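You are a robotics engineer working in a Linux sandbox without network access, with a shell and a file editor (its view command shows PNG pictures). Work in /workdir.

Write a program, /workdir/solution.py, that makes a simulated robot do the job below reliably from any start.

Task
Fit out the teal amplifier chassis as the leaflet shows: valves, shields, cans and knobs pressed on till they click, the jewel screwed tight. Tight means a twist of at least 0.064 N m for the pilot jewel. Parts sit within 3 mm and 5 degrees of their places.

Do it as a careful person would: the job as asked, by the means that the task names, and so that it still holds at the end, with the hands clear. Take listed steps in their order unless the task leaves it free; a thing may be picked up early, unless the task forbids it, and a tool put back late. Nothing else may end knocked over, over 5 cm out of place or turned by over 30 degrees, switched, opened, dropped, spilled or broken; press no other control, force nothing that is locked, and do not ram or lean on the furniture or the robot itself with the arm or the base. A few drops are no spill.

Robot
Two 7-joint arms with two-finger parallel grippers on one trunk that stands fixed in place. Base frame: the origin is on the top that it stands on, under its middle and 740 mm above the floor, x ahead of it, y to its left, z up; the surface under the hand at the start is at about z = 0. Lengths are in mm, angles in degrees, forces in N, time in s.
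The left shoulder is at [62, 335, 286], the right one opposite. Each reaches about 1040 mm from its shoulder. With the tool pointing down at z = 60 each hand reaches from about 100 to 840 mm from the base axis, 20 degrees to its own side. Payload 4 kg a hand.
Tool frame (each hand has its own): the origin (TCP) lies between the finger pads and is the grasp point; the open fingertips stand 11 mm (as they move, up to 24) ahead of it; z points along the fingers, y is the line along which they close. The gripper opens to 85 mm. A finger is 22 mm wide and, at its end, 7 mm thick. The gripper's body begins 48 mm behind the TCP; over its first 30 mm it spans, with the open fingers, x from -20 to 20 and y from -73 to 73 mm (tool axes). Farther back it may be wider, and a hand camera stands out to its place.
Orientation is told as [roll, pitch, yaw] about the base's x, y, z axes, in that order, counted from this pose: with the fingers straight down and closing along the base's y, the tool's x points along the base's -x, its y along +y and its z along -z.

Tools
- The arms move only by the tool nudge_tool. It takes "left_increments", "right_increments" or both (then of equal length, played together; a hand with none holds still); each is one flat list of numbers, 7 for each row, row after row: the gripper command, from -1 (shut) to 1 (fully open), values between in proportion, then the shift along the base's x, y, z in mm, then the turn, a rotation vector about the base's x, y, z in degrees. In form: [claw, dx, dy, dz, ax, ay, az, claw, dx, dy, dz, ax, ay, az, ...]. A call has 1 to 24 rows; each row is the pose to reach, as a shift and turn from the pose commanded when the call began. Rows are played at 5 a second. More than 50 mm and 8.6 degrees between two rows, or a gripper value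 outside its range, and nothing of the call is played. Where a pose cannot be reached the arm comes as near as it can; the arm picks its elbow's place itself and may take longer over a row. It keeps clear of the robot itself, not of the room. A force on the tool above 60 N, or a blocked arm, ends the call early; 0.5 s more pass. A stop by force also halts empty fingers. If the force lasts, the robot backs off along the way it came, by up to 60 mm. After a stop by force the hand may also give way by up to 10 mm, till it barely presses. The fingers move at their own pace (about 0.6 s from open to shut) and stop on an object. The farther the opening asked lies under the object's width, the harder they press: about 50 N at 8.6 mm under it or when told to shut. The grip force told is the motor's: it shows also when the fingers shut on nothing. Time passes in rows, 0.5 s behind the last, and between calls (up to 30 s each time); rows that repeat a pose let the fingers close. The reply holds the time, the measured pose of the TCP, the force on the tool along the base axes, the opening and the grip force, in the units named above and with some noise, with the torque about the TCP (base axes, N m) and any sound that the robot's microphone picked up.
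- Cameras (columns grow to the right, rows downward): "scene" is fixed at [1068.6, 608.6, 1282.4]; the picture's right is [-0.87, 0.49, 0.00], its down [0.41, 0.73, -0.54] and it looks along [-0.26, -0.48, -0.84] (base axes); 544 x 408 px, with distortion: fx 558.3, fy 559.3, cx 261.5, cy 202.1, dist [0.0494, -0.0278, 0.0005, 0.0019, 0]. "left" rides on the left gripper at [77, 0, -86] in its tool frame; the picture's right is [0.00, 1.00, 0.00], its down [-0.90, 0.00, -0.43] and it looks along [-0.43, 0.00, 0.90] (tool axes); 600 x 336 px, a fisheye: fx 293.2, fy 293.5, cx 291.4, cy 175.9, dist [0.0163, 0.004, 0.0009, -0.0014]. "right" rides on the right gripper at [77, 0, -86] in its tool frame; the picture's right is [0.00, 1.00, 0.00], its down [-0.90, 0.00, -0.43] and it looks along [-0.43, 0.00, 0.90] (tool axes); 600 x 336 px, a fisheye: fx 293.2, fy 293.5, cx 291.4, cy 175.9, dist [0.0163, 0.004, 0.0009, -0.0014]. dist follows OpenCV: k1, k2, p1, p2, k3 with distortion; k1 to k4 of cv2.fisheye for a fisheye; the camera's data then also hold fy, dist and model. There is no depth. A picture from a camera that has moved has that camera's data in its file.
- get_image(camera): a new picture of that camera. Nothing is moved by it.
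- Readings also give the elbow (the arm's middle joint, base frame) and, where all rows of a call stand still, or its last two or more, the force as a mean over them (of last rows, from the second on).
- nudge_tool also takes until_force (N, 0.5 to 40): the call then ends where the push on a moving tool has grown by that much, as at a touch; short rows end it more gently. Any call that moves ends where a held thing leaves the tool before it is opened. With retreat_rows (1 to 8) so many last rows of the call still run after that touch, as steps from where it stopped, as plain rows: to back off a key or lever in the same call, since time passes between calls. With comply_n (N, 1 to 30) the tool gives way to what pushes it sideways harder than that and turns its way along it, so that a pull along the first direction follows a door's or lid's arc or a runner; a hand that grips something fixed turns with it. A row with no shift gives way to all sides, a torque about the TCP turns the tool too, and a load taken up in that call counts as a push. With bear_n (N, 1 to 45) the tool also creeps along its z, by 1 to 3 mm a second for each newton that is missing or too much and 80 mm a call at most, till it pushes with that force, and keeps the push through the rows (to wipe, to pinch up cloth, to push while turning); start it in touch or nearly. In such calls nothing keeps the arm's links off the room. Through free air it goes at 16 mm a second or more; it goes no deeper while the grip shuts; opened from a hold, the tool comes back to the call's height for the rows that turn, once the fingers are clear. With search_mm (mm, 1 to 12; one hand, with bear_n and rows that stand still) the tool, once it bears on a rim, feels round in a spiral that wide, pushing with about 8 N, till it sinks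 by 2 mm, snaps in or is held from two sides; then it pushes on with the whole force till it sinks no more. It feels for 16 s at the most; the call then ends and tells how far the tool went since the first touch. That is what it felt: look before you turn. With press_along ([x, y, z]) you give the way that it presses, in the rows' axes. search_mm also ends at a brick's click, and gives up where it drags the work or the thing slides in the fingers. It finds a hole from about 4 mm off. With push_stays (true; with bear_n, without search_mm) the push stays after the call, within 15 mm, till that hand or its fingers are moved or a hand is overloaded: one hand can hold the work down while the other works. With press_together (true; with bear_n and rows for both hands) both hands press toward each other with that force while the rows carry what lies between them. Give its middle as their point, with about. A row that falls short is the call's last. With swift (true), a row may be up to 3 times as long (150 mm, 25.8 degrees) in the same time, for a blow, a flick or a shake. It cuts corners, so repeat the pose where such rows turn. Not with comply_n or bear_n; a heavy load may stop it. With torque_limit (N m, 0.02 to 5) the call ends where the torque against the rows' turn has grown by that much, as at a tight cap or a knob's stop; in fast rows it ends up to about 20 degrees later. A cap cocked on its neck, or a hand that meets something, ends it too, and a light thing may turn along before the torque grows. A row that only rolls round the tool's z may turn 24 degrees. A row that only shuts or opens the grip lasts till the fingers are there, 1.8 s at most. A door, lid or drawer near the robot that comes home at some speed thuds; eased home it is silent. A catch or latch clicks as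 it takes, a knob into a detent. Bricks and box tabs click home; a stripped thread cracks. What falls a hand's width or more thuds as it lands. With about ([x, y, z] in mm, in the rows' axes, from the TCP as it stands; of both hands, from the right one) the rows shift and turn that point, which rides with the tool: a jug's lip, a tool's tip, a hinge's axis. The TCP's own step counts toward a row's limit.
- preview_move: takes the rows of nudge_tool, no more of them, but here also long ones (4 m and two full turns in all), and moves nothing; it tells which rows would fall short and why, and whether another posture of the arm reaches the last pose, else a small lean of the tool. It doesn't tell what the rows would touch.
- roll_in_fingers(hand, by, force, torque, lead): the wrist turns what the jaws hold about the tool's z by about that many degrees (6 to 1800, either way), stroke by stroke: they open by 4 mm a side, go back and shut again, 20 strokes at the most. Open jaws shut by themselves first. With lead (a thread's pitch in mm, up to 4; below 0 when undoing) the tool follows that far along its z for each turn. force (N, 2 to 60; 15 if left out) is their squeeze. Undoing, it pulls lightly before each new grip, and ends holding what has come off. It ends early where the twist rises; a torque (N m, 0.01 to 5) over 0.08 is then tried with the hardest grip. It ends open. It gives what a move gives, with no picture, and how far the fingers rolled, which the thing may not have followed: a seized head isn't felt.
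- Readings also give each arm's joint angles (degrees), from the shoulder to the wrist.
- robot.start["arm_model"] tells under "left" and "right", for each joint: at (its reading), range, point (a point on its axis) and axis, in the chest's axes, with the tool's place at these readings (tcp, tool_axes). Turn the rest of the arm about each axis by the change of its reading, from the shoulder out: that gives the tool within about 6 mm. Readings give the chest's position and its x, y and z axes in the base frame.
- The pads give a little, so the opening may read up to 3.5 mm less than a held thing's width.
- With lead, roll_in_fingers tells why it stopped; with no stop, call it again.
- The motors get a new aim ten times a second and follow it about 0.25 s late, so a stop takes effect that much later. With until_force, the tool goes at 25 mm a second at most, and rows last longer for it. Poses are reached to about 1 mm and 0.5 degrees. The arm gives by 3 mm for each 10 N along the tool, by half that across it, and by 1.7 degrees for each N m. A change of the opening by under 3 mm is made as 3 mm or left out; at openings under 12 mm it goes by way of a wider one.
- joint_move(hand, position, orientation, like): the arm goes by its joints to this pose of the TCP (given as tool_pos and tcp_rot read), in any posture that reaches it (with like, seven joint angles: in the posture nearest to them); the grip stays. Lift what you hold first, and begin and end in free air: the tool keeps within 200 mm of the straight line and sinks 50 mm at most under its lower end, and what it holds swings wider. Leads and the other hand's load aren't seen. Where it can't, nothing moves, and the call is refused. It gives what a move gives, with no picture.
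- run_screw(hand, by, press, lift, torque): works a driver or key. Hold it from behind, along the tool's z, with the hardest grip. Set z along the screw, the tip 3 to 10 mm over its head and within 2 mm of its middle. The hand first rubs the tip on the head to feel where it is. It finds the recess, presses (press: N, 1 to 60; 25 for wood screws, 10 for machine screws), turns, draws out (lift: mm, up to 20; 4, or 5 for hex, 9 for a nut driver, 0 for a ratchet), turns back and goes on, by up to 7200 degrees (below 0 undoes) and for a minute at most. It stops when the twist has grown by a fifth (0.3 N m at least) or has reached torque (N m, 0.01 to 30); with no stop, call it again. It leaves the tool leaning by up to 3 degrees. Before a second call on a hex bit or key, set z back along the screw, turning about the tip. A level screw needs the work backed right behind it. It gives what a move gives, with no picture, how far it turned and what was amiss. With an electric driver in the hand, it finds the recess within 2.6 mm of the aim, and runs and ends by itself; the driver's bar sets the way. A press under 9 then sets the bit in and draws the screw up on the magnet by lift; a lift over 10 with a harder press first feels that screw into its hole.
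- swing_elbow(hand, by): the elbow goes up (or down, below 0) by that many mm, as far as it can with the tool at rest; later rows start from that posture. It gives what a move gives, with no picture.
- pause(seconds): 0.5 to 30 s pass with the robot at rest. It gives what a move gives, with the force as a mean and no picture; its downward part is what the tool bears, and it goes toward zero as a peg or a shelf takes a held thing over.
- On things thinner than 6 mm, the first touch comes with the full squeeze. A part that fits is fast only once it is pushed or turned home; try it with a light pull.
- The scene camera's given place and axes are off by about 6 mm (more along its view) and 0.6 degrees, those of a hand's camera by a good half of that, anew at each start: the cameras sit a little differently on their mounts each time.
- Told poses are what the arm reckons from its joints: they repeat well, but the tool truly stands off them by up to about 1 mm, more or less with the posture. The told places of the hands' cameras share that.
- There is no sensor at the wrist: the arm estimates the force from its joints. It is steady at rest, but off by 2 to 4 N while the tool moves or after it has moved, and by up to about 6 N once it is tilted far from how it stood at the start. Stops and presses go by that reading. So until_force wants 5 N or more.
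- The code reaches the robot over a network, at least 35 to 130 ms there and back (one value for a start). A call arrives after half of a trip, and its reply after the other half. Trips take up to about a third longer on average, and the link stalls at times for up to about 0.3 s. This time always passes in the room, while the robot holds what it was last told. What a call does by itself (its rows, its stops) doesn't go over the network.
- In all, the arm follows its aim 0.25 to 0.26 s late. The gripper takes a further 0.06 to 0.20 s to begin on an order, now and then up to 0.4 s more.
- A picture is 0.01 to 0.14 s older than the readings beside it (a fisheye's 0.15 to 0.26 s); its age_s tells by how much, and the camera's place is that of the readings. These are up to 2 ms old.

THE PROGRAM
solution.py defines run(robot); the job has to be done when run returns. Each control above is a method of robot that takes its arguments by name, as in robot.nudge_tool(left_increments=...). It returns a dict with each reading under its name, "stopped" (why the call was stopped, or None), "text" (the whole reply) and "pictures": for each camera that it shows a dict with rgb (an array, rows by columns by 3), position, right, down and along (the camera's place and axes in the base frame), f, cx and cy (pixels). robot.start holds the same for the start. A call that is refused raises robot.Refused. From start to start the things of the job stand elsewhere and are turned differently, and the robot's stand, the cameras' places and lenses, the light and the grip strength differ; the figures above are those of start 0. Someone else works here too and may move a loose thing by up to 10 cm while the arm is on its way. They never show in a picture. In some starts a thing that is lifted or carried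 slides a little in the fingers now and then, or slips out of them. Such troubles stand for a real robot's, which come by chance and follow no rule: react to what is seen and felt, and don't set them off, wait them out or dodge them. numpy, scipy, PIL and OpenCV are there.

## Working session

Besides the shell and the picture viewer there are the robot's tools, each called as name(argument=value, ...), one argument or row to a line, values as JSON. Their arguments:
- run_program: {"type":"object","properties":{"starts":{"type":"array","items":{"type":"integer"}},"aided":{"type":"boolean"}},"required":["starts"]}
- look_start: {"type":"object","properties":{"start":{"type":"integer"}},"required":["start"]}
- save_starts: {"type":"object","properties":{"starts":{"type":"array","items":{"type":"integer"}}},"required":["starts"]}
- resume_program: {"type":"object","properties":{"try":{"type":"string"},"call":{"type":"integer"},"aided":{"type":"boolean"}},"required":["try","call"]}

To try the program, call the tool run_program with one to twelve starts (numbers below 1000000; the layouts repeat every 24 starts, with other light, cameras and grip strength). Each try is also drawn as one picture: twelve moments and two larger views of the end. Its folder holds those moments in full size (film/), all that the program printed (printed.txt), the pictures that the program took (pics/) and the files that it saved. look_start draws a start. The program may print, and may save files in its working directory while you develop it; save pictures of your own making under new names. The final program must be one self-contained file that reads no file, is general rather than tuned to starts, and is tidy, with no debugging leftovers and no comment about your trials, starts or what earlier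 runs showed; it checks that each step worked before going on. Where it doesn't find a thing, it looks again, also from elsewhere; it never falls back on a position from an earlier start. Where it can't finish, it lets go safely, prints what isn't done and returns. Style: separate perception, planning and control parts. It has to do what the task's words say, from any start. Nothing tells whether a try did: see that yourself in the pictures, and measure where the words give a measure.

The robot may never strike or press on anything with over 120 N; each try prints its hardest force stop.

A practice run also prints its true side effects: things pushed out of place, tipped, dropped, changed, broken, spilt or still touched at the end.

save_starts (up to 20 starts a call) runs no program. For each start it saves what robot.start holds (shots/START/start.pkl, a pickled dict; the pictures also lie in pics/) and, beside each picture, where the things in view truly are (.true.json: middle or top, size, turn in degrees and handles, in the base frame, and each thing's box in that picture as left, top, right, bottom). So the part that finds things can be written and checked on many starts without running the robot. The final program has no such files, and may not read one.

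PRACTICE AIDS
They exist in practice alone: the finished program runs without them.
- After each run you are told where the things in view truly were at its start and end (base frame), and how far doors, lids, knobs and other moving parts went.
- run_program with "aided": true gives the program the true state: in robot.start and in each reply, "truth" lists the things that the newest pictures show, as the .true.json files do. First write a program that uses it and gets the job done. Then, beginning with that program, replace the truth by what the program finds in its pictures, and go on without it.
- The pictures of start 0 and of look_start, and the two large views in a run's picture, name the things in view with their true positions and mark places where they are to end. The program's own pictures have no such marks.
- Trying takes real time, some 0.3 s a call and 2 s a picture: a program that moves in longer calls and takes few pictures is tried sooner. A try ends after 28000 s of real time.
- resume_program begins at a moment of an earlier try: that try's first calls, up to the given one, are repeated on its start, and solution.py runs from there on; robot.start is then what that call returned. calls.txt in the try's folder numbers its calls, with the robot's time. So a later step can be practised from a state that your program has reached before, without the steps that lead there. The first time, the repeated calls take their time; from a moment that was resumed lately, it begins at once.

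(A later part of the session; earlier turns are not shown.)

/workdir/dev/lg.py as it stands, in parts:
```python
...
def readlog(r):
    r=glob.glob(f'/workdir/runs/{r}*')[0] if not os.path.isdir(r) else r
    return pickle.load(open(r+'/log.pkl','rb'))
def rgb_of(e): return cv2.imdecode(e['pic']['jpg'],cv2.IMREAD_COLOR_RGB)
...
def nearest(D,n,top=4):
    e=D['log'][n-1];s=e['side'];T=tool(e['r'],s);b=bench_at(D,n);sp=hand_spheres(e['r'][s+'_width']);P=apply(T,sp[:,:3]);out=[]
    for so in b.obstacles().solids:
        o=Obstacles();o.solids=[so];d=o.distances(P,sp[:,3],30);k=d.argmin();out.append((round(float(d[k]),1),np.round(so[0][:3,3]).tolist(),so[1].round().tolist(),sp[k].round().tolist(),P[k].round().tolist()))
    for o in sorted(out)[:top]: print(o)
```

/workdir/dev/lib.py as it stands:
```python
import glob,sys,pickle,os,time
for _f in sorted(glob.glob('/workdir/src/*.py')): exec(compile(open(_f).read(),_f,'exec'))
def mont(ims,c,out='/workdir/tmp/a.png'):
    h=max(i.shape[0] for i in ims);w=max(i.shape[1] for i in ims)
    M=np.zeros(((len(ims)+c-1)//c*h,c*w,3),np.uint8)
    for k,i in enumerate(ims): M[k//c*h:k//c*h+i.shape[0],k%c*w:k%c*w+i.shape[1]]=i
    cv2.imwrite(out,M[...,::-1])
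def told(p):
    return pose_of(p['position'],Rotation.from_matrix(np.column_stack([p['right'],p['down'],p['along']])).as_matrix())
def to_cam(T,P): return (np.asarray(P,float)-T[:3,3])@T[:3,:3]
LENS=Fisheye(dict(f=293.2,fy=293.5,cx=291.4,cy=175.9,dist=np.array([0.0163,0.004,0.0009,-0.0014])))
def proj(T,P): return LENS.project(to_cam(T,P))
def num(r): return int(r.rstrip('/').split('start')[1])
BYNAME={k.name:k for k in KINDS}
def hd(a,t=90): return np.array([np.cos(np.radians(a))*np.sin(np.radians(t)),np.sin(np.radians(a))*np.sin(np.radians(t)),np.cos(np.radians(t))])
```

```bash
cd /workdir && cat dev/lg.py dev/pv.py tmp/ed.py; for s in 72 73 74 75 76 77 78 79 80 81 82 83; do echo "== $s"; grep -v "held\|refit\|PICK\|pushes\|rolls" runs/033_start$s/trace.txt | cut -c1-200; done
```

```text
"""lg.py run a b [text]: calls a..b of a recorded run"""
from lib import *
def tool(r,s): return pose_of(r[s+'_tool_pos'],Rotation.from_euler('xyz',r[s+'_tcp_rot'],degrees=True).as_matrix()@TOOL_DOWN)
def readlog(r):
    r=glob.glob(f'/workdir/runs/{r}*')[0] if not os.path.isdir(r) else r
    return pickle.load(open(r+'/log.pkl','rb'))
def rgb_of(e): return cv2.imdecode(e['pic']['jpg'],cv2.IMREAD_COLOR_RGB)
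if __name__=='__main__':
    D=readlog(sys.argv[1]);a,b=int(sys.argv[2]),int(sys.argv[3]);last=D['start'];R=lambda v,n=0:np.round(v,n).astype(float if n else int).tolist()
    for e in D['log']:
        r=e['r'];s=e['side']
        if a<=e['n']<=b:
            if 'pic' in e: print(e['n'],s[0],'PIC',e['stack'])
            else:
                k=dict(e['k']);x=''
                if s+'_increments' in k:
                    rows=np.reshape(k.pop(s+'_increments'),(-1,7));T=tool(last,s);G=pose_of(T[:3,3]+rows[-1,1:4],Rotation.from_rotvec(rows[-1,4:],degrees=True).as_matrix()@T[:3,:3]);N=tool(r,s);P=Posture(s,G)
                    x=f"rows {len(rows)} miss {R(N[:3,3]-G[:3,3],1)} {np.linalg.norm(turn_vector(N[:3,:3]@G[:3,:3].T)):.1f} model {R([P.reach,P.swing,P.bend,P.twist])}"
                print(e['n'],s[0],e['stack'].split('>')[-1],f"t{r['time']:.0f}",R(r[s+'_tool_pos'],1),R(r[s+'_tcp_rot']),x,'J',R(r[s+'_joint angles']),'F',R(r[s+'_force']),'w',r[s+'_width'],k or '',(r['stopped'] or '')[:150])
                if len(sys.argv)>4: print('   ',[l for l in r['text'].splitlines() if not l.startswith(('left_','right_','chest','time'))])
        if 'pic' not in e: last=r
def bench_at(D,n):
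    e=[e for e in D['log'] if 'pic' in e and e['n']<=n][-1];b=Bench();b.chassis,b.board,b.scenery=e['chassis'],e['board'],e['scenery']
    b.loose=[Body(BYNAME[k],*q) for k,*q in e['loose']];b.fitted=[p for k,xy in e['fitted'] for st in LEAFLET_STEPS for p in st if p.kind.name==k and p.xy==xy];return b
def nearest(D,n,top=4):
    e=D['log'][n-1];s=e['side'];T=tool(e['r'],s);b=bench_at(D,n);sp=hand_spheres(e['r'][s+'_width']);P=apply(T,sp[:,:3]);out=[]
    for so in b.obstacles().solids:
        o=Obstacles();o.solids=[so];d=o.distances(P,sp[:,3],30);k=d.argmin();out.append((round(float(d[k]),1),np.round(so[0][:3,3]).tolist(),so[1].round().tolist(),sp[k].round().tolist(),P[k].round().tolist()))
    for o in sorted(out)[:top]: print(o)
"""pv.py run n n n ...: montage of recorded pictures with the net's outlines"""
from lg import *
from label import PAL
def view_of(e,dist):
    return View(dict(e['pic'],rgb=rgb_of(e)),Camera(e['mount']),e['width'],dist)
def dist_of(e):
    s=e['stack'];return 135 if 'check_held' in s else 180 if s.endswith('pick') else 385 if 'survey' in s else 195
if __name__=='__main__':
    D=readlog(sys.argv[1]);ims=[]
    for n in sys.argv[2:]:
        raw=n.endswith('r');e=[e for e in D['log'] if 'pic' in e and e['n']<=int(n.rstrip('r'))][-1];im=rgb_of(e).copy()
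        if not raw:
            v=view_of(e,dist_of(e));c=cv2.resize(v.percent,(600,336)).argmax(-1).astype('u1');ed=(c!=cv2.erode(c,np.ones((3,3))))&(c>0);im[ed]=PAL[c[ed]]
        cv2.putText(im,f"{e['n']} {e['stack']}",(3,12),0,.45,(255,255,0),1);ims.append(im)
    mont(ims,2)
def sub(f,a,b):
    f=f if '/' in f else '/workdir/src/'+f
    s=open(f).read();assert s.count(a)==1,(f,a,s.count(a));open(f,'w').write(s.replace(a,b))
def between(f,a,b,new):
    f=f if '/' in f else '/workdir/src/'+f
    s=open(f).read();assert s.count(a)==1,(f,a,s.count(a));i=s.index(a);j=s.index(b,i+1) if b else len(s);open(f,'w').write(s[:i]+new+s[j:])
== 72
[57 t115]   survey 16 0
[91 t200] chassis [580.4, 23.2] 13.5 55 16
[921 t1901] All parts are fitted.
[921 t1901] cpu 143 calls 921 pics 181 MB 252
== 73
[0 t0]   UNTANGLE right [122.0, -32.0, 75.0, 102.0, 31.0, 88.0, 129.0] 61
[62 t123]   survey 16 0
[96 t205] chassis [564.9, -102.0] 179.8 52 16
[372 t773] small valve: something is in the fingers' way
[372 t773]   RECOVER [('left', "stopped in row 12 (left hand): the force on the tool changed by as much as was asked; the commanded pose now lies on the row's line, as far along as the tool got", ''),
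[552 t1041] valve shield: something is in the part's way
[552 t1041]   RECOVER [('left', "stopped in row 7 (left hand): the force on the tool changed by as much as was asked; the commanded pose now lies on the row's line, as far along as the tool got", ''),
[1050 t2124] All parts are fitted.
[1050 t2124] cpu 144 calls 1050 pics 181 MB 284
== 74
[58 t115]   survey 16 0
[89 t194] chassis [688.1, 79.3] 178.4 51 16
[177 t376] power valve: the part slipped out
[177 t376]   RECOVER [('left', None, 'heard: snap')]
[239 t506]   survey 16 2
[482 t954]   PRESS_TOP valve shield (True, np.float64(-3.0310575823842214))
[498 t998] valve shield: something is in the fingers' way
[498 t998]   RECOVER [('left', None, 'heard: snap'), ('right', "stopped in row 12 (right hand): the force on the tool changed by as much as was asked; the commanded pose now lies on the row's line, as
[516 t1046] valve shield: something is in the fingers' way
[516 t1046]   RECOVER [('left', None, 'heard: snap'), ('right', "stopped in row 12 (right hand): the force on the tool changed by as much as was asked; the commanded pose now lies on the row's line, a
[703 t1330] valve shield: something is in the fingers' way
[703 t1330]   RECOVER [('left', None, 'heard: snap'), ('right', "stopped in row 12 (right hand): the force on the tool changed by as much as was asked; the commanded pose now lies on the row's line, a
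[898 t1648] capacitor can: the part slipped out
[958 t1769]   survey 16 10
[1021 t1880] pilot jewel: the part slipped out
[1073 t1975]   survey 16 11
[1316 t2644] control knob: the fingers missed the part
[1316 t2644]   RECOVER [('left', None, 'heard: snap'), ('right', None, 'heard: snap')]
[1396 t2791] All parts are fitted.
[1396 t2791] cpu 159 calls 1396 pics 267 MB 365
== 75
[57 t114]   survey 16 0
[90 t193] chassis [629.4, -49.7] -161.2 49 17
[138 t295]   UNTANGLE left [51.0, 26.0, -16.0, 119.0, -34.0, 52.0, -142.0] 3
[151 t326] power valve: the part is not where it was
[151 t326]   RECOVER [('right', None, 'heard: snap')]
[483 t936] valve shield: the part slipped out
[483 t936]   RECOVER [('right', None, 'heard: snap')]
[541 t1050]   survey 16 7
[704 t1378] capacitor can: the part slipped out
[704 t1378]   RECOVER [('right', None, 'heard: snap')]
[765 t1507]   survey 16 9
[1035 t2154]   PRESS_TOP control knob (True, np.float64(-2.171571858252264))
[1066 t2224] control knob: something is in the part's way
[1066 t2224]   RECOVER [('right', None, 'heard: snap')]
[1166 t2407] All parts are fitted.
[1166 t2407] cpu 148 calls 1166 pics 241 MB 321
== 76
[58 t117]   survey 16 0
[95 t205] chassis [597.1, 0.3] -65.0 51 17
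[676 t1203] valve shield: the part slipped out
[735 t1321]   survey 17 8
[735 t1321] valve shield: no part is at hand
[735 t1321]   RECOVER [('left', None, 'heard: snap')]
[881 t1588] capacitor can: the part is not in the mouth of its mount
[881 t1588]   RECOVER [('left', None, 'heard: snap')]
[958 t1752]   survey 17 10
[1325 t2597] All parts are fitted.
[1325 t2597] cpu 157 calls 1325 pics 244 MB 388
== 77
[58 t118]   survey 18 0
[92 t204] chassis [601.1, -9.7] -88.2 49 16
[613 t1150] valve shield: the part did not find the mouth of its mount
[613 t1150]   RECOVER []
[688 t1294] valve shield: the part slipped out
[745 t1409]   survey 16 7
[1239 t2441] All parts are fitted.
[1239 t2441] cpu 139 calls 1239 pics 222 MB 293
== 78
[59 t116]   survey 17 0
[93 t198] chassis [614.3, 8.5] 90.1 52 16
[556 t1027]   PRESS_TOP valve shield (True, np.float64(-2.736016720525811))
[652 t1164] capacitor can: the part is not in the mouth of its mount
[652 t1164]   RECOVER [('left', None, 'heard: snap')]
[975 t1865] All parts are fitted.
[975 t1865] cpu 117 calls 975 pics 183 MB 267
== 79
[56 t113]   survey 16 0
[90 t192] chassis [614.2, 59.6] 89.9 49 17
[666 t1223] capacitor can: the part is not where it was
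[666 t1223]   RECOVER [('left', None, 'heard: snap')]
[674 t1239] capacitor can: the part is not where it was
[674 t1239]   RECOVER [('left', None, 'heard: snap')]
[1050 t2014] All parts are fitted.
[1050 t2014] cpu 135 calls 1050 pics 192 MB 254
== 80
[59 t124]   survey 16 0
[95 t210] chassis [616.0, 11.8] 90.1 49 16
[109 t250] rectifier valve: the part is not where it was
[109 t250]   RECOVER []
[1125 t2019] All parts are fitted.
[1125 t2019] cpu 123 calls 1125 pics 183 MB 282
== 81
[59 t117]   survey 16 0
[91 t194] chassis [694.3, 19.2] 1.4 48 17
[310 t608] small valve: the part is not where it was
[310 t608]   RECOVER [('left', None, 'heard: snap'), ('right', None, 'heard: snap')]
[513 t938] valve shield: something is in the part's way
[513 t938]   RECOVER [('left', None, 'heard: snap'), ('right', "stopped in row 8 (right hand): the force on the tool changed by as much as was asked; the commanded pose now lies on the row's line, as 
[542 t1002] valve shield: something is in the part's way
[542 t1002]   RECOVER [('left', None, 'heard: snap'), ('right', "stopped in row 8 (right hand): the force on the tool changed by as much as was asked; the commanded pose now lies on the row's line, as
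[699 t1312] valve shield: something is in the part's way
[699 t1312]   RECOVER [('right', None, 'heard: snap')]
[715 t1350]   PRESS_TOP small valve (False, np.float64(-11.234002522358665))
[715 t1350] valve shield: a fitted part has come off
[715 t1350]   RECOVER [('right', None, 'heard: snapheard: pop')]
[748 t1446]   PRESS_TOP rectifier valve (False, np.float64(-12.917779827896851))
[748 t1446] small valve: a fitted part has come off
[748 t1446]   RECOVER [('right', None, 'heard: snapheard: pop')]
[755 t1462]   PRESS_TOP power valve (False, np.float64(-12.554483735400026))
[755 t1462] rectifier valve: a fitted part has come off
[755 t1462]   RECOVER [('right', None, 'heard: snapheard: pop')]
[772 t1540] power valve: the chassis is not where it was
[772 t1540]   RECOVER [('right', None, 'heard: snapheard: pop')]
[829 t1660]   survey 18 4
[856 t1712]   PRESS_TOP valve shield (False, np.float64(-0.4310575823842555))
[871 t1738]   PRESS_TOP valve shield (False, np.float64(-0.4148060602203145))
[910 t1842]   PRESS_TOP valve shield (False, np.float64(-0.23105758238423846))
[947 t1938]   PRESS_TOP valve shield (False, np.float64(-0.5148060602203088))
[954 t1961] power valve: the part is not where it was
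[954 t1961]   RECOVER [('right', None, 'heard: snapheard: pop')]
[963 t1983] power valve: the part is not where it was
[963 t1983]   RECOVER [('right', None, 'heard: snapheard: pop')]
[1037 t2101] power valve: the part is not where it was
[1037 t2101]   RECOVER [('left', None, 'heard: snap'), ('right', None, 'heard: snapheard: pop')]
[1667 t3321] All parts are fitted.
[1667 t3321] cpu 302 calls 1667 pics 299 MB 301
== 82
[57 t116]   survey 16 0
[93 t207] chassis [594.7, 18.2] -0.6 52 16
[358 t691] small valve: the part is not where it was
[358 t691]   RECOVER [('right', None, 'heard: snap')]
[366 t705] small valve: the part is not where it was
[366 t705]   RECOVER [('right', None, 'heard: snap')]
[509 t949] valve shield: something is in the part's way
[509 t949]   RECOVER [('left', None, 'heard: snap'), ('right', "stopped in row 7 (right hand): the force on the tool changed by as much as was asked; the commanded pose now lies on the row's line, as 
[847 t1517] control knob: something is in the part's way
[847 t1517]   RECOVER [('left', "stopped in row 2 (left hand): the force on the tool changed by as much as was asked; the commanded pose now lies on the row's line, as far along as the tool got", ''),
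[1087 t2002]   survey 16 15
[1087 t2002] pilot jewel: no part is at hand
[1087 t2002]   RECOVER [('left', None, 'heard: snap'), ('right', None, 'heard: snap')]
[1163 t2269] All parts are fitted.
[1163 t2269] cpu 117 calls 1163 pics 214 MB 298
== 83
[56 t113]   survey 17 0
[92 t200] chassis [614.1, 10.0] 90.0 51 16
[1049 t1931] All parts are fitted.
[1049 t1931] cpu 97 calls 1049 pics 167 MB 264
```

```bash
cd /workdir/dev && grep -n -B3 -A3 "fingers' way\|fingers missed" ../runs/033_start7[34]/trace.txt | cut -c1-220; python3 lg.py 033_start73 366 374; python3 lg.py 033_start74 494 499;  python3 pv.py 033_start73 368r 371r
```

```text
../runs/033_start73/trace.txt-36-[345 t721]   refit True [-0.1, -0.2] 179.8
../runs/033_start73/trace.txt-37-[353 t730]   pushes 3 [61.5,1.0,57.9]@12/2S [61.5,1.0,57.9]@12/2S [61.5,1.0,57.9]@12/2S
../runs/033_start73/trace.txt-38-[365 t755] PICK left small valve [536.0, 169.0, 22.0] err [-1.0, 2.3, -0.0] tilt 90/90 sure 3.7 lean 45 grip 45 merit 7.3 -> SEAT
../runs/033_start73/trace.txt:39:[372 t773] small valve: something is in the fingers' way
../runs/033_start73/trace.txt-40-[372 t773]   RECOVER [('left', "stopped in row 12 (left hand): the force on the tool changed by as much as was asked; the commanded pose now lies on the row's line, as far along as the to
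../runs/033_start73/trace.txt-41-[387 t807] PICK left small valve [536.0, 168.0, 22.0] err [-1.3, 0.8, -0.0] tilt 90/90 sure 3.5 lean 30 grip 60 merit 7.6 -> SEAT
../runs/033_start73/trace.txt-42-[397 t828]   held err [-0.1, 0.7, -0.4] tilt 0/1 | seen foot moved [-1.0, 0.0, -0.4] 0 ev 62
--
../runs/033_start74/trace.txt-53-[481 t952]   pushes 1 143.5@34/5S
../runs/033_start74/trace.txt-54-[482 t954]   PRESS_TOP valve shield (True, np.float64(-3.0310575823842214))
../runs/033_start74/trace.txt-55-[494 t987] PICK right valve shield [499.0, -287.0, 14.0] err [-0.8, 1.0, 0.5] tilt 90/90 sure 2.8 lean 15 grip 105 merit 5.3 -> ('LIE', [557.0, -105.0, 26.0])
../runs/033_start74/trace.txt:56:[498 t998] valve shield: something is in the fingers' way
../runs/033_start74/trace.txt-57-[498 t998]   RECOVER [('left', None, 'heard: snap'), ('right', "stopped in row 12 (right hand): the force on the tool changed by as much as was asked; the commanded pose now lies on the r
../runs/033_start74/trace.txt-58-[512 t1035] PICK right valve shield [499.0, -287.0, 13.0] err [-1.4, 1.5, 0.5] tilt 90/90 sure 2.1 lean 15 grip 105 merit 5.4 -> ('LIE', [557.0, -105.0, 26.0])
../runs/033_start74/trace.txt:59:[516 t1046] valve shield: something is in the fingers' way
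../runs/033_start74/trace.txt-60-[516 t1046]   RECOVER [('left', None, 'heard: snap'), ('right', "stopped in row 12 (right hand): the force on the tool changed by as much as was asked; the commanded pose now lies on the 
../runs/033_start74/trace.txt-61-[528 t1073] PICK left valve shield [797.0, 429.0, 25.0] err [1.4, 0.6, 0.5] tilt 90/90 sure 2.4 lean 15 grip 105 merit 5.2 -> ('LIE', [751.0, 255.0, 26.0])
../runs/033_start74/trace.txt-62-[537 t1096]   held err [-1.4, 1.5, 0.7] tilt 90/90 | seen foot moved [-1.3, -0.0, -0.3] 0 ev 58
--
../runs/033_start74/trace.txt-77-[663 t1258]   refit True [-0.5, 0.2] 178.3
../runs/033_start74/trace.txt-78-[685 t1285]   pushes 4 [125.0,3.0,64.4]@16/4 [124.7,3.0,64.3]@17/5 [125.8,1.9,57.3]@15/4 [125.9,1.5,56.6]@21/7S
../runs/033_start74/trace.txt-79-[698 t1317] PICK right valve shield [499.0, -287.0, 13.0] err [-1.0, 1.5, 0.5] tilt 90/90 sure 2.2 lean 30 grip 90 merit 0.8 -> ('LIE', [602.0, -105.0, 26.0])
../runs/033_start74/trace.txt:80:[703 t1330] valve shield: something is in the fingers' way
../runs/033_start74/trace.txt-81-[703 t1330]   RECOVER [('left', None, 'heard: snap'), ('right', "stopped in row 12 (right hand): the force on the tool changed by as much as was asked; the commanded pose now lies on the 
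../runs/033_start74/trace.txt-82-[716 t1360] PICK right valve shield [499.0, -287.0, 13.0] err [-1.0, 1.3, 0.5] tilt 90/90 sure 2.0 lean 15 grip 105 merit 6.2 -> ('LIE', [557.0, -105.0, 26.0])
../runs/033_start74/trace.txt-83-[724 t1376]   held err [-1.1, -0.7, 0.3] tilt 90/90 | seen foot moved [-0.1, 0.0, -0.1] 1 ev 56
--
../runs/033_start74/trace.txt-138-[1291 t2603]   refit True [0.6, 0.4] 178.4
../runs/033_start74/trace.txt-139-[1303 t2618]   pushes 3 [73.8,-62.3,71.3]@10/5 spiral[73.6,-62.1,61.6] [73.5,-61.8,60.3]@20/8S
../runs/033_start74/trace.txt-140-[1311 t2635] PICK right control knob [542.0, -343.0, 12.0] err [-1.0, 2.3, -0.0] tilt 90/93 sure 0.2 lean 0 grip 90 merit 1.0 -> ('LIE', [722.0, -225.0, 24.0])
../runs/033_start74/trace.txt:141:[1316 t2644] control knob: the fingers missed the part
../runs/033_start74/trace.txt-142-[1316 t2644]   RECOVER [('left', None, 'heard: snap'), ('right', None, 'heard: snap')]
../runs/033_start74/trace.txt-143-[1325 t2657] PICK right control knob [543.0, -342.0, 12.0] err [-0.5, 1.8, -0.0] tilt 90/93 sure 1.2 lean 45 grip 45 merit 4.6 -> ('UP', [782.0, -150.0, 22.0])
../runs/033_start74/trace.txt-144-[1338 t2684]   held err [0.6, -0.6, -0.9] tilt 0/3 | seen foot moved [-1.1, 0.0, -0.0] 1 ev 39
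366 l pick t757 [492.8, 107.7, 88.4] [10, 39, -114] rows 2 miss [0.1, -0.1, 0.1] 0.1 model [488, 48, 57, -149] J [64, 46, 21, 99, 34, 48, -136] F [-1, -1, 0] w 28.8  
367 l travel t762 [529.1, 153.9, 84.6] [17, 2, 104] rows 24 miss [-0.4, 0.4, 0.0] 0.6 model [583, -10, 70, 66] J [-6, 57, -44, 76, 25, 72, 40] F [-1, 3, 1] w 28.8  
368 l travel t764 [529.3, 153.8, 85.1] [17, 1, 104]  J [7, 50, -14, 76, 1, 68, 58] F [-1, 2, 0] w 28.8 {'hand': 'left', 'by': 44.6534926052459} 
369 l travel t768 [547.7, 177.0, 82.4] [0, 45, 32] rows 14 miss [-0.6, -0.2, -0.2] 0.1 model [673, -25, 102, 148] J [-9, 74, -38, 47, 5, 99, 132] F [-2, 2, 0] w 28.8  
370 l travel t770 [548.1, 177.1, 82.4] [0, 45, 32]  J [1, 69, -5, 47, -21, 102, 146] F [-3, 1, -1] w 28.8 {'hand': 'left', 'by': 33.28718722935025} 
371 l PIC pick
372 l pick t773 [548.6, 177.5, 41.0] [0, 45, 33] rows 12 miss [0.3, 0.3, 3.4] 0.3 model [674, -25, 98, 149] J [1, 72, -5, 47, -20, 98, 147] F [-2, 2, -2] w 28.8 {'until_force': 8.0} stopped in row 12 (left hand): the force on the tool changed by as much as was asked; the commanded pose now lies on the row's line, as far along as t
373 l free_hand t774 [548.7, 177.6, 41.1] [0, 45, 33] rows 2 miss [0.1, 0.1, 0.1] 0.1 model [674, -25, 99, 149] J [1, 72, -5, 47, -20, 98, 147] F [-2, 2, -1] w 34.7  
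374 l free_hand t776 [548.7, 177.7, 86.4] [0, 45, 33] rows 4 miss [0.0, 0.1, 0.3] 0.0 model [674, -25, 102, 147] J [1, 69, -6, 47, -20, 101, 145] F [-3, 1, 0] w 34.7  
494 r PIC inspect>look
495 r pick t992 [556.4, -310.3, 92.8] [38, -12, 69] rows 2 miss [0.0, 0.0, 0.1] 0.0 model [661, 18, 99, 96] J [-7, 64, 3, 52, -19, 100, -95] F [-1, 1, -2] w 36.0  
496 r travel t995 [507.9, -298.7, 77.2] [0, -15, 124] rows 14 miss [0.3, 1.0, 0.6] 0.4 model [500, 15, 53, 43] J [-10, 42, -10, 95, -7, 52, -49] F [-1, 1, -1] w 36.0  
497 r PIC pick
498 r pick t998 [507.2, -300.4, 36.4] [0, -15, 123] rows 12 miss [-0.4, -0.7, 4.8] 0.3 model [494, 16, 48, 41] J [-10, 46, -9, 97, -7, 47, -48] F [-1, 0, 1] w 36.0 {'until_force': 8.0} stopped in row 12 (right hand): the force on the tool changed by as much as was asked; the commanded pose now lies on the row's line, as far along as 
499 r free_hand t1000 [507.3, -300.3, 36.4] [0, -15, 123] rows 2 miss [0.1, 0.1, 0.0] 0.1 model [493, 16, 48, 41] J [-10, 46, -9, 97, -7, 47, -48] F [1, 0, 0] w 42.0  
```

```bash
cd /workdir/dev && python3 - <<'E'
from pv import *
ims=[]
for r,n in (('033_start73',371),('033_start74',497),('033_start74',702),('033_start74',1314)):
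    D=readlog(r);e=[e for e in D['log'] if 'pic' in e and e['n']<=n][-1];im=rgb_of(e).copy();cv2.putText(im,f"{r} {e['n']}",(3,12),0,.45,(255,255,0),1);ims.append(im)
mont(ims,2)
D=readlog('033_start73');nearest(D,372)
D=readlog('033_start74');nearest(D,498);nearest(D,703)
E
python3 lg.py 033_start74 1312 1317
```

```text
(1.5, [514.0, 216.0, 23.0], [13.0, 31.0], [10.0, 21.0, 23.0, 0.0], [517.0, 182.0, 32.0])
(4.4, [539.0, 171.0, 22.0], [10.0, 24.0], [-8.0, -18.0, 20.0, 4.0], [551.0, 158.0, 22.0])
(4.7, [590.0, -41.0, 6.0], [158.0, 379.0, 6.0], [-10.0, -21.0, 23.0, 0.0], [552.0, 155.0, 17.0])
(12.7, [0.0, 0.0, -496.0], [2000.0, 2000.0, 500.0], [-10.0, -21.0, 23.0, 0.0], [552.0, 155.0, 17.0])
(2.0, [445.0, -300.0, 75.0], [14.0, 39.0, 22.0], [-6.0, 50.0, -63.0, 10.0], [470.0, -336.0, 98.0])
(2.9, [692.0, 60.0, 6.0], [158.0, 379.0, 6.0], [10.0, -24.0, 22.0, 0.0], [530.0, -291.0, 12.0])
(4.0, [499.0, -287.0, 14.0], [13.0, 31.0], [10.0, -18.0, 22.0, 0.0], [525.0, -294.0, 12.0])
(6.8, [460.0, -290.0, 15.0], [9.0, 29.0, 22.0], [-6.0, 28.0, 12.0, 4.0], [479.0, -308.0, 26.0])
(1.0, [460.0, -290.0, 15.0], [9.0, 29.0, 22.0], [-10.0, -38.0, 14.0, 0.0], [470.0, -260.0, 23.0])
(2.6, [692.0, 60.0, 6.0], [158.0, 379.0, 6.0], [10.0, 44.0, 14.0, 0.0], [531.0, -320.0, 13.0])
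(6.4, [499.0, -287.0, 13.0], [13.0, 31.0], [10.0, -38.0, 14.0, 0.0], [485.0, -250.0, 12.0])
(7.4, [445.0, -320.0, 15.0], [14.0, 69.0, 22.0], [-10.0, -44.0, 14.0, 0.0], [467.0, -255.0, 23.0])
1312 r pick t2637 [519.0, -366.5, 104.6] [16, 3, -84] rows 2 miss [0.0, 0.1, -0.1] 0.0 model [397, 19, 22, -121] J [-21, 29, -15, 116, 2, 21, 102] F [0, 0, -1] w 42.4  
1313 r travel t2639 [541.7, -342.5, 75.4] [0, 0, -90] rows 8 miss [-0.3, 0.2, -0.7] 0.4 model [491, 0, 44, -91] J [-5, 39, -5, 97, 5, 44, 87] F [-1, 1, 0] w 42.4  
1314 r PIC pick
1315 r pick t2642 [542.2, -342.9, 30.5] [0, 0, -90] rows 12 miss [0.2, -0.2, -0.6] 0.2 model [484, 0, 37, -91] J [-5, 44, -5, 98, 5, 38, 87] F [-2, 0, 0] w 42.4 {'until_force': 8.0} 
1316 r pick t2644 [542.3, -342.8, 30.8] [0, 0, -90] rows 2 miss [0.1, 0.1, 0.3] 0.5 model [485, 0, 37, -92] J [-5, 44, -5, 98, 6, 38, 88] F [-1, 1, 0] w 24.8  
1317 r free_hand t2645 [542.3, -342.7, 30.8] [0, 0, -90] rows 2 miss [0.0, 0.1, 0.0] 0.0 model [484, 0, 37, -92] J [-5, 44, -5, 98, 6, 38, 88] F [-1, 1, 0] w 30.8  
```

View /workdir/tmp/a.png

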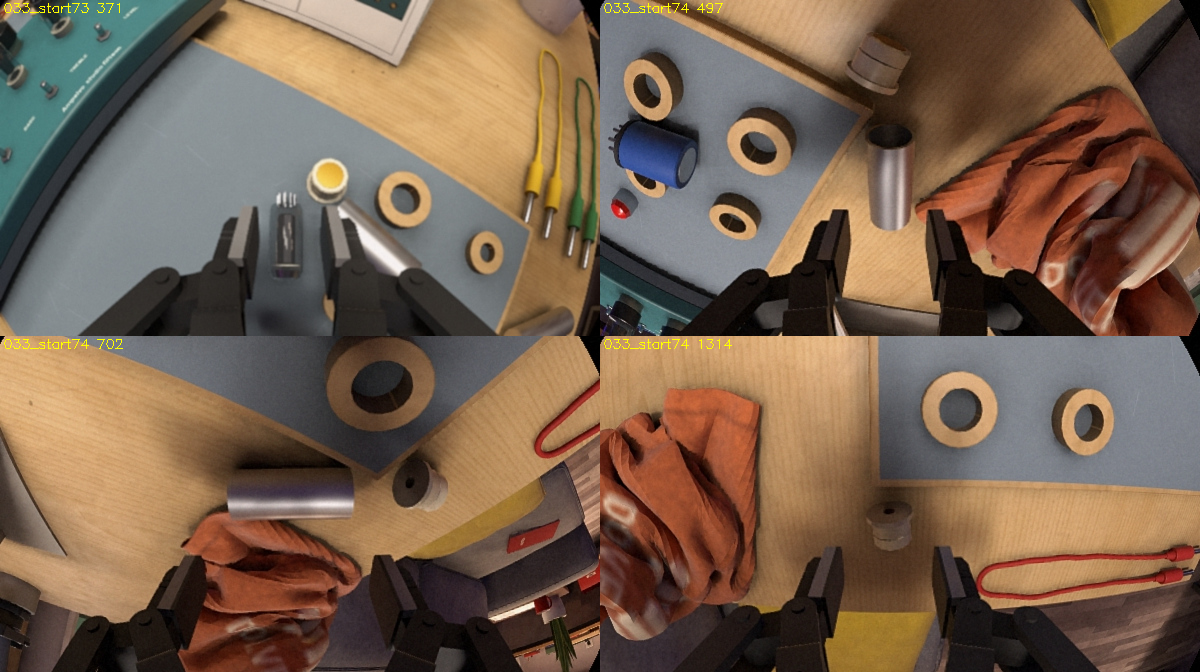

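```bash
cd /workdir/dev && grep -n -B9 -A9 "not in the mouth" ../runs/033_start76/trace.txt | cut -c1-260; python3 lg.py 033_start76 862 902 t | grep -v "^    \[\]" | cut -c1-260
```

```text
84-[804 t1457]   pushes 3 [-72.5,-5.2,56.1]@3/3S [-72.5,-5.2,56.1]@3/3S [-72.5,-5.2,56.1]@3/3S
85-[815 t1485] PICK right capacitor can [756.0, -406.0, 16.0] err [0.8, 0.1, -0.3] tilt 90/91 sure 3.5 lean 15 grip 90 merit 2.7 -> ('LIE', [686.0, -291.0, 28.0])
86-[823 t1502]   held err [0.2, -2.1, 0.4] tilt 90/91 | seen foot moved [-1.3, -0.0, -0.1] 0 ev 68
87-[834 t1520] PICK right capacitor can [684.0, -290.0, 28.0] err [1.2, 0.0, -0.3] tilt 90/91 sure 3.8 lean 45 grip 45 merit 9.4 -> SEAT
88-[843 t1541]   held err [0.6, -0.2, -0.5] tilt 0/1 | seen foot moved [0.3, -0.0, 0.4] 0 ev 17
89-[843 t1541]   refit True [0.4, -0.7] -65.1
90-[845 t1544]   held err [0.6, -1.1, -0.4] tilt 0/1 | seen foot moved [-0.0, -0.0, 0.2] 0 ev 51
91-[845 t1544]   refit True [0.4, -0.0] -64.6
92-[880 t1587]   pushes 6 [-140.3,-4.3,60.4]@15/6 [-141.4,-6.5,57.1]@29/5 [-143.0,0.4,69.1]@17/5 [-141.4,-4.8,60.0]@17/5 [-142.7,-7.1,56.2]@26/6 [-143.1,-7.1,46.3]@28/2
93:[881 t1588] capacitor can: the part is not in the mouth of its mount
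94-[881 t1588]   RECOVER [('left', None, 'heard: snap')]
95-[887 t1603]   held err [-0.4, -1.7, -6.4] tilt 0/2 | seen
96-[958 t1752]   survey 17 10
97-[966 t1775] PICK left capacitor can [747.0, 250.0, 41.0] err [1.2, -1.8, -0.5] tilt 0/0 sure 3.8 lean 15 grip 15 merit 13.2 -> SEAT
98-[976 t1799]   held err [0.7, 0.3, 0.2] tilt 0/1 | seen foot moved [-0.8, -0.0, -0.4] 1 ev 55
99-[976 t1799]   refit True [1.0, -0.6] -59.6
100-[978 t1802]   held err [0.4, 0.8, 0.3] tilt 0/1 | seen foot moved [-0.2, -0.0, -0.4] 0 ev 18
101-[978 t1802]   refit True [-0.1, 0.3] -59.5
102-[1000 t1828]   pushes 5 [-140.0,-3.3,68.2]@15/6 [-139.2,-4.7,68.8]@17/5 [-140.9,-3.1,59.2]@15/5 [-141.1,-3.4,58.0]@22/6S [-141.1,-3.4,58.0]@22/6S
862 r dab t1565 [526.4, 136.3, 101.0] [0, -45, -30] rows 3 miss [0.1, 0.2, 3.8] 0.2 model [641, -48, 71, -64] J [54, 64, -24, 59, 68, 82, 57] F [-1, 0, 8] w 31.7  
    ["right joints allow a turn about the tool's z of: [290.0, -120.0]"]
863 r dab t1567 [526.3, 135.9, 100.8] [0, -45, -30] rows 3 miss [0.1, -0.1, 2.2] 0.2 model [641, -48, 71, -64] J [54, 64, -24, 60, 68, 81, 57] F [-1, 1, 12] w 31.7  
    ["right joints allow a turn about the tool's z of: [290.0, -120.0]"]
864 r dab t1568 [526.3, 135.9, 100.8] [0, -46, -30] rows 3 miss [0.2, 0.2, 2.1] 0.1 model [640, -49, 71, -63] J [54, 64, -24, 60, 68, 81, 57] F [-2, 0, 15] w 31.7  
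    ["right joints allow a turn about the tool's z of: [290.0, -120.0]"]
865 r dab t1569 [525.0, 135.3, 105.8] [0, -45, -30] rows 2 miss [-1.3, -0.6, -11.7] 0.7 model [642, -48, 72, -65] J [54, 64, -24, 60, 68, 82, 58] F [2, 3, -3] w 31.7  
    ["right joints allow a turn about the tool's z of: [290.0, -120.0]"]
866 r dab t1570 [521.2, 132.2, 105.5] [0, -45, -30] rows 2 miss [0.7, -0.0, -0.4] 0.1 model [636, -48, 71, -64] J [54, 63, -24, 61, 68, 81, 57] F [1, 4, -3] w 31.7 {'until_force': 8.0} 
    ["right joints allow a turn about the tool's z of: [290.0, -120.0]"]
867 r dab t1571 [521.3, 132.2, 101.7] [0, -45, -30] rows 3 miss [0.1, 0.0, 0.4] 0.1 model [636, -48, 71, -63] J [54, 64, -24, 61, 68, 81, 56] F [1, 3, -2] w 31.7  
    ["right joints allow a turn about the tool's z of: [290.0, -120.0]"]
868 r dab t1572 [522.1, 132.0, 96.5] [0, -45, -30] rows 3 miss [0.8, -0.2, -1.0] 0.1 model [636, -48, 71, -63] J [54, 64, -24, 61, 68, 81, 56] F [2, 3, -3] w 31.7  
    ["right joints allow a turn about the tool's z of: [290.0, -120.0]"]
869 r dab t1573 [522.6, 131.9, 92.8] [0, -45, -30] rows 3 miss [0.5, -0.1, 0.5] 0.1 model [636, -49, 70, -63] J [54, 64, -24, 61, 68, 80, 56] F [4, 3, -3] w 31.7  
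    ["right joints allow a turn about the tool's z of: [290.0, -120.0]"]
870 r dab t1575 [522.4, 132.2, 92.2] [0, -45, -30] rows 3 miss [-0.4, 0.3, 3.6] 0.2 model [635, -49, 70, -62] J [54, 64, -24, 61, 68, 80, 55] F [3, 3, 2] w 31.7  
    ["right joints allow a turn about the tool's z of: [290.0, -120.0]"]
871 r dab t1576 [522.3, 132.3, 92.1] [0, -45, -30] rows 3 miss [-0.1, 0.1, 4.1] 0.1 model [635, -49, 70, -62] J [55, 64, -24, 61, 68, 80, 55] F [2, 1, 8] w 31.7  
    ["right joints allow a turn about the tool's z of: [290.0, -120.0]"]
872 r dab t1577 [522.3, 132.3, 92.0] [0, -46, -30] rows 3 miss [-0.0, 0.0, 2.3] 0.2 model [636, -49, 70, -62] J [55, 65, -24, 61, 68, 80, 55] F [0, 0, 12] w 31.7  
    ["right joints allow a turn about the tool's z of: [290.0, -120.0]"]
873 r dab t1578 [522.2, 132.4, 91.6] [0, -46, -30] rows 3 miss [-0.0, 0.4, 1.7] 0.1 model [635, -49, 70, -62] J [55, 65, -24, 61, 68, 81, 55] F [-1, -1, 15] w 31.7  
    ["right joints allow a turn about the tool's z of: [290.0, -120.0]"]
874 r dab t1579 [520.8, 132.5, 89.7] [0, -46, -30] rows 3 miss [-1.1, 0.6, 2.1] 0.0 model [635, -49, 70, -61] J [55, 65, -24, 61, 68, 80, 55] F [-4, -1, 18] w 31.7  
    ["right joints allow a turn about the tool's z of: [290.0, -120.0]"]
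875 r dab t1581 [519.6, 132.5, 88.1] [0, -46, -30] rows 3 miss [-0.4, 0.8, 1.5] 0.1 model [634, -49, 70, -61] J [55, 65, -23, 61, 68, 80, 54] F [-4, 1, 19] w 31.7  
    ["right joints allow a turn about the tool's z of: [290.0, -120.0]"]
876 r dab t1582 [519.5, 132.5, 88.0] [1, -46, -30] rows 3 miss [0.6, 0.4, 2.5] 0.3 model [634, -49, 70, -61] J [55, 65, -23, 62, 68, 80, 54] F [-2, 1, 22] w 31.7  
    ["right joints allow a turn about the tool's z of: [290.0, -120.0]"]
877 r dab t1583 [519.4, 132.5, 87.8] [1, -46, -31] rows 3 miss [0.2, 0.3, 1.9] 0.1 model [634, -50, 70, -60] J [55, 65, -23, 61, 68, 80, 54] F [-3, 0, 24] w 31.7  
    ["right joints allow a turn about the tool's z of: [290.0, -120.0]"]
878 r press_on t1584 [519.3, 132.5, 87.6] [1, -46, -31] rows 3 miss [0.4, 0.5, 4.0] 0.4 model [634, -50, 70, -60] J [55, 65, -23, 62, 69, 80, 54] F [-4, -1, 29] w 31.7  
    ["right joints allow a turn about the tool's z of: [290.0, -120.0]"]
879 r press_on t1586 [519.2, 132.4, 87.6] [1, -46, -31] rows 3 miss [0.6, 0.5, 4.2] 0.2 model [633, -50, 70, -60] J [55, 65, -23, 62, 69, 80, 53] F [-5, -2, 35] w 31.7  
    ["right joints allow a turn about the tool's z of: [290.0, -120.0]"]
880 r press_on t1587 [518.9, 132.6, 77.8] [1, -46, -31] rows 3 miss [0.8, 1.2, -7.2] 0.7 model [632, -50, 70, -59] J [55, 65, -23, 63, 69, 79, 52] F [0, 2, 26] w 31.3  
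    ["right joints allow a turn about the tool's z of: [290.0, -120.0]"]
881 r press_on t1588 [519.4, 131.7, 81.8] [0, -46, -29] rows 3 miss [-1.4, -6.3, -39.2] 2.7 model [631, -51, 71, -61] J [55, 65, -23, 63, 69, 79, 54] F [13, 10, -21] w 31.3  
    ["right joints allow a turn about the tool's z of: [290.0, -120.0]"]
882 r travel t1589 [502.1, 120.3, 85.3] [-9, -43, -22] rows 22 miss [-169.9, -144.1, 16.5] 29.4 model [715, -46, 56, -103] J [54, 65, -26, 60, 66, 84, 61] F [-3, -4, -3] w 31.7  stopped in row 5 (right hand): the arm was blocked; the commanded pose is now the 
    ["right joints allow a turn about the tool's z of: [290.0, -110.0]", 'stops so far: 1', 'stopped in row 5 (right hand): the arm was blocked; the commanded pose is now the measured one']
883 r travel t1591 [502.1, 120.3, 85.3] [-9, -43, -22]  J [58, 64, -16, 61, 58, 79, 64] F [-2, -3, -3] w 31.7 {'hand': 'right', 'by': 15.492322609664654} 
    ['stops so far: 1']
884 r travel t1596 [631.2, 183.6, 188.5] [-3, 25, -163] rows 24 miss [2.8, 2.2, -0.3] 0.6 model [666, -11, 53, 33] J [42, 54, -9, 49, 20, 56, -36] F [0, 1, -2] w 31.3  
    ["right joints allow a turn about the tool's z of: [160.0, -230.0]", 'stops so far: 1']
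885 r travel t1602 [741.7, 236.0, 128.7] [0, -45, 75] rows 24 miss [-0.4, -0.3, -0.1] 0.4 model [723, 38, 54, 120] J [27, 76, -15, 23, -22, 52, -122] F [0, 0, 2] w 31.3  
    ["right joints allow a turn about the tool's z of: [50.0, -310.0]", 'stops so far: 1']
886 r travel t1603 [742.1, 236.2, 68.9] [0, -45, 75] rows 6 miss [0.0, -0.1, 0.1] 0.4 model [720, 41, 50, 115] J [27, 81, -16, 22, -23, 49, -119] F [1, 0, 1] w 31.3  
    ["right joints allow a turn about the tool's z of: [60.0, -310.0]", 'stops so far: 1']
887 r PIC recover>free_hand>set_down>bring_over>check_held
888 r set_down t1605 [741.5, 236.9, 53.5] [0, -44, 75] rows 2 miss [-0.6, 0.6, -0.3] 0.4 model [720, 42, 49, 114] J [27, 82, -16, 23, -23, 47, -118] F [0, 2, 2] w 31.3  
    ["right joints allow a turn about the tool's z of: [60.0, -310.0]", 'stops so far: 1']
889 r set_down t1608 [742.5, 235.7, 38.1] [0, -45, 75] rows 11 miss [0.4, -0.6, 0.3] 0.3 model [720, 42, 48, 113] J [26, 83, -17, 24, -24, 45, -116] F [1, 1, 3] w 31.3 {'until_force': 8.0} 
    ["right joints allow a turn about the tool's z of: [60.0, -300.0]", 'stops so far: 1']
890 r let_go t1609 [742.4, 235.7, 38.1] [0, -45, 75] rows 2 miss [-0.1, 0.0, 0.0] 0.0 model [720, 43, 48, 112] J [26, 83, -17, 24, -24, 45, -116] F [1, 1, 3] w 43.2  
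    ["right joints allow a turn about the tool's z of: [60.0, -300.0]", 'stops so far: 1']
891 r let_go t1610 [742.8, 235.8, 82.5] [0, -45, 75] rows 4 miss [0.4, 0.1, -0.6] 0.0 model [719, 41, 50, 115] J [27, 79, -16, 24, -24, 48, -119] F [1, 1, 2] w 43.2  
    ["right joints allow a turn about the tool's z of: [60.0, -310.0]", 'stops so far: 1']
892 r free_hand t1611 [742.8, 236.1, 83.4] [0, -45, 75] rows 2 miss [0.0, 0.3, 0.9] 0.0 model [720, 41, 50, 116] J [27, 79, -16, 24, -24, 48, -119] F [1, 0, 2] w 49.3  
    ["right joints allow a turn about the tool's z of: [60.0, -310.0]", 'stops so far: 1']
893 r free_hand t1614 [742.1, 236.1, 127.0] [0, -45, 75] rows 4 miss [-0.7, 0.0, -1.4] 0.0 model [722, 39, 54, 119] J [27, 76, -14, 22, -23, 52, -122] F [1, 2, 2] w 49.3  
    ["right joints allow a turn about the tool's z of: [50.0, -310.0]", 'stops so far: 1']
894 r travel t1619 [513.4, -459.8, 293.7] [-6, 0, 167] rows 24 miss [0.2, -0.7, 0.6] 0.3 model [567, 6, 77, -7] J [-38, 26, -29, 79, 7, 77, -3] F [0, 1, 0] w 49.3  
    ["right joints allow a turn about the tool's z of: [190.0, -220.0]", 'stops so far: 1']
895 r travel t1621 [479.6, -559.4, 309.4] [0, 0, 180] rows 6 miss [-0.4, 0.6, -0.6] 0.3 model [582, 0, 80, -28] J [-46, 26, -28, 76, 12, 81, 18] F [0, 0, 0] w 49.3  
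    ["right joints allow a turn about the tool's z of: [210.0, -190.0]", 'stops so far: 1']
896 l survey t1622 [480.1, 559.6, 310.0] [0, 0, 180] rows 2 miss [0.0, 0.0, 0.0] 0.0 model [582, 0, 80, 28] J [-14, 24, 23, 76, -9, 81, 37] F [-1, 1, -2] w 85.3  
    ["left joints allow a turn about the tool's z of: [150.0, -250.0]", 'stops so far: 1']
897 l travel t1625 [691.3, 390.7, 224.1] [0, 26, -180] rows 13 miss [0.0, 0.0, 0.4] 0.5 model [539, -5, 36, 10] J [2, 32, 15, 86, -19, 38, 21] F [1, 0, -3] w 85.3  
    ["left joints allow a turn about the tool's z of: [210.0, -230.0]", 'stops so far: 1']
898 l PIC recover>survey>look
899 l travel t1628 [679.5, 190.9, 226.0] [-8, 23, 176] rows 11 miss [-0.2, -0.6, -0.9] 0.6 model [575, 18, 49, -26] J [35, 36, 28, 80, -7, 47, -8] F [2, 1, -2] w 85.3  
    ["left joints allow a turn about the tool's z of: [220.0, -200.0]", 'stops so far: 1']
900 l PIC recover>survey>look
901 l travel t1631 [722.4, 31.7, 231.7] [-8, 17, 177] rows 10 miss [0.1, 0.7, 0.5] 0.5 model [705, 15, 80, -30] J [37, 57, 27, 33, -9, 80, -22] F [1, 1, -2] w 85.3  
    ["left joints allow a turn about the tool's z of: [210.0, -160.0]", 'stops so far: 1']
902 l PIC recover>survey>look
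```

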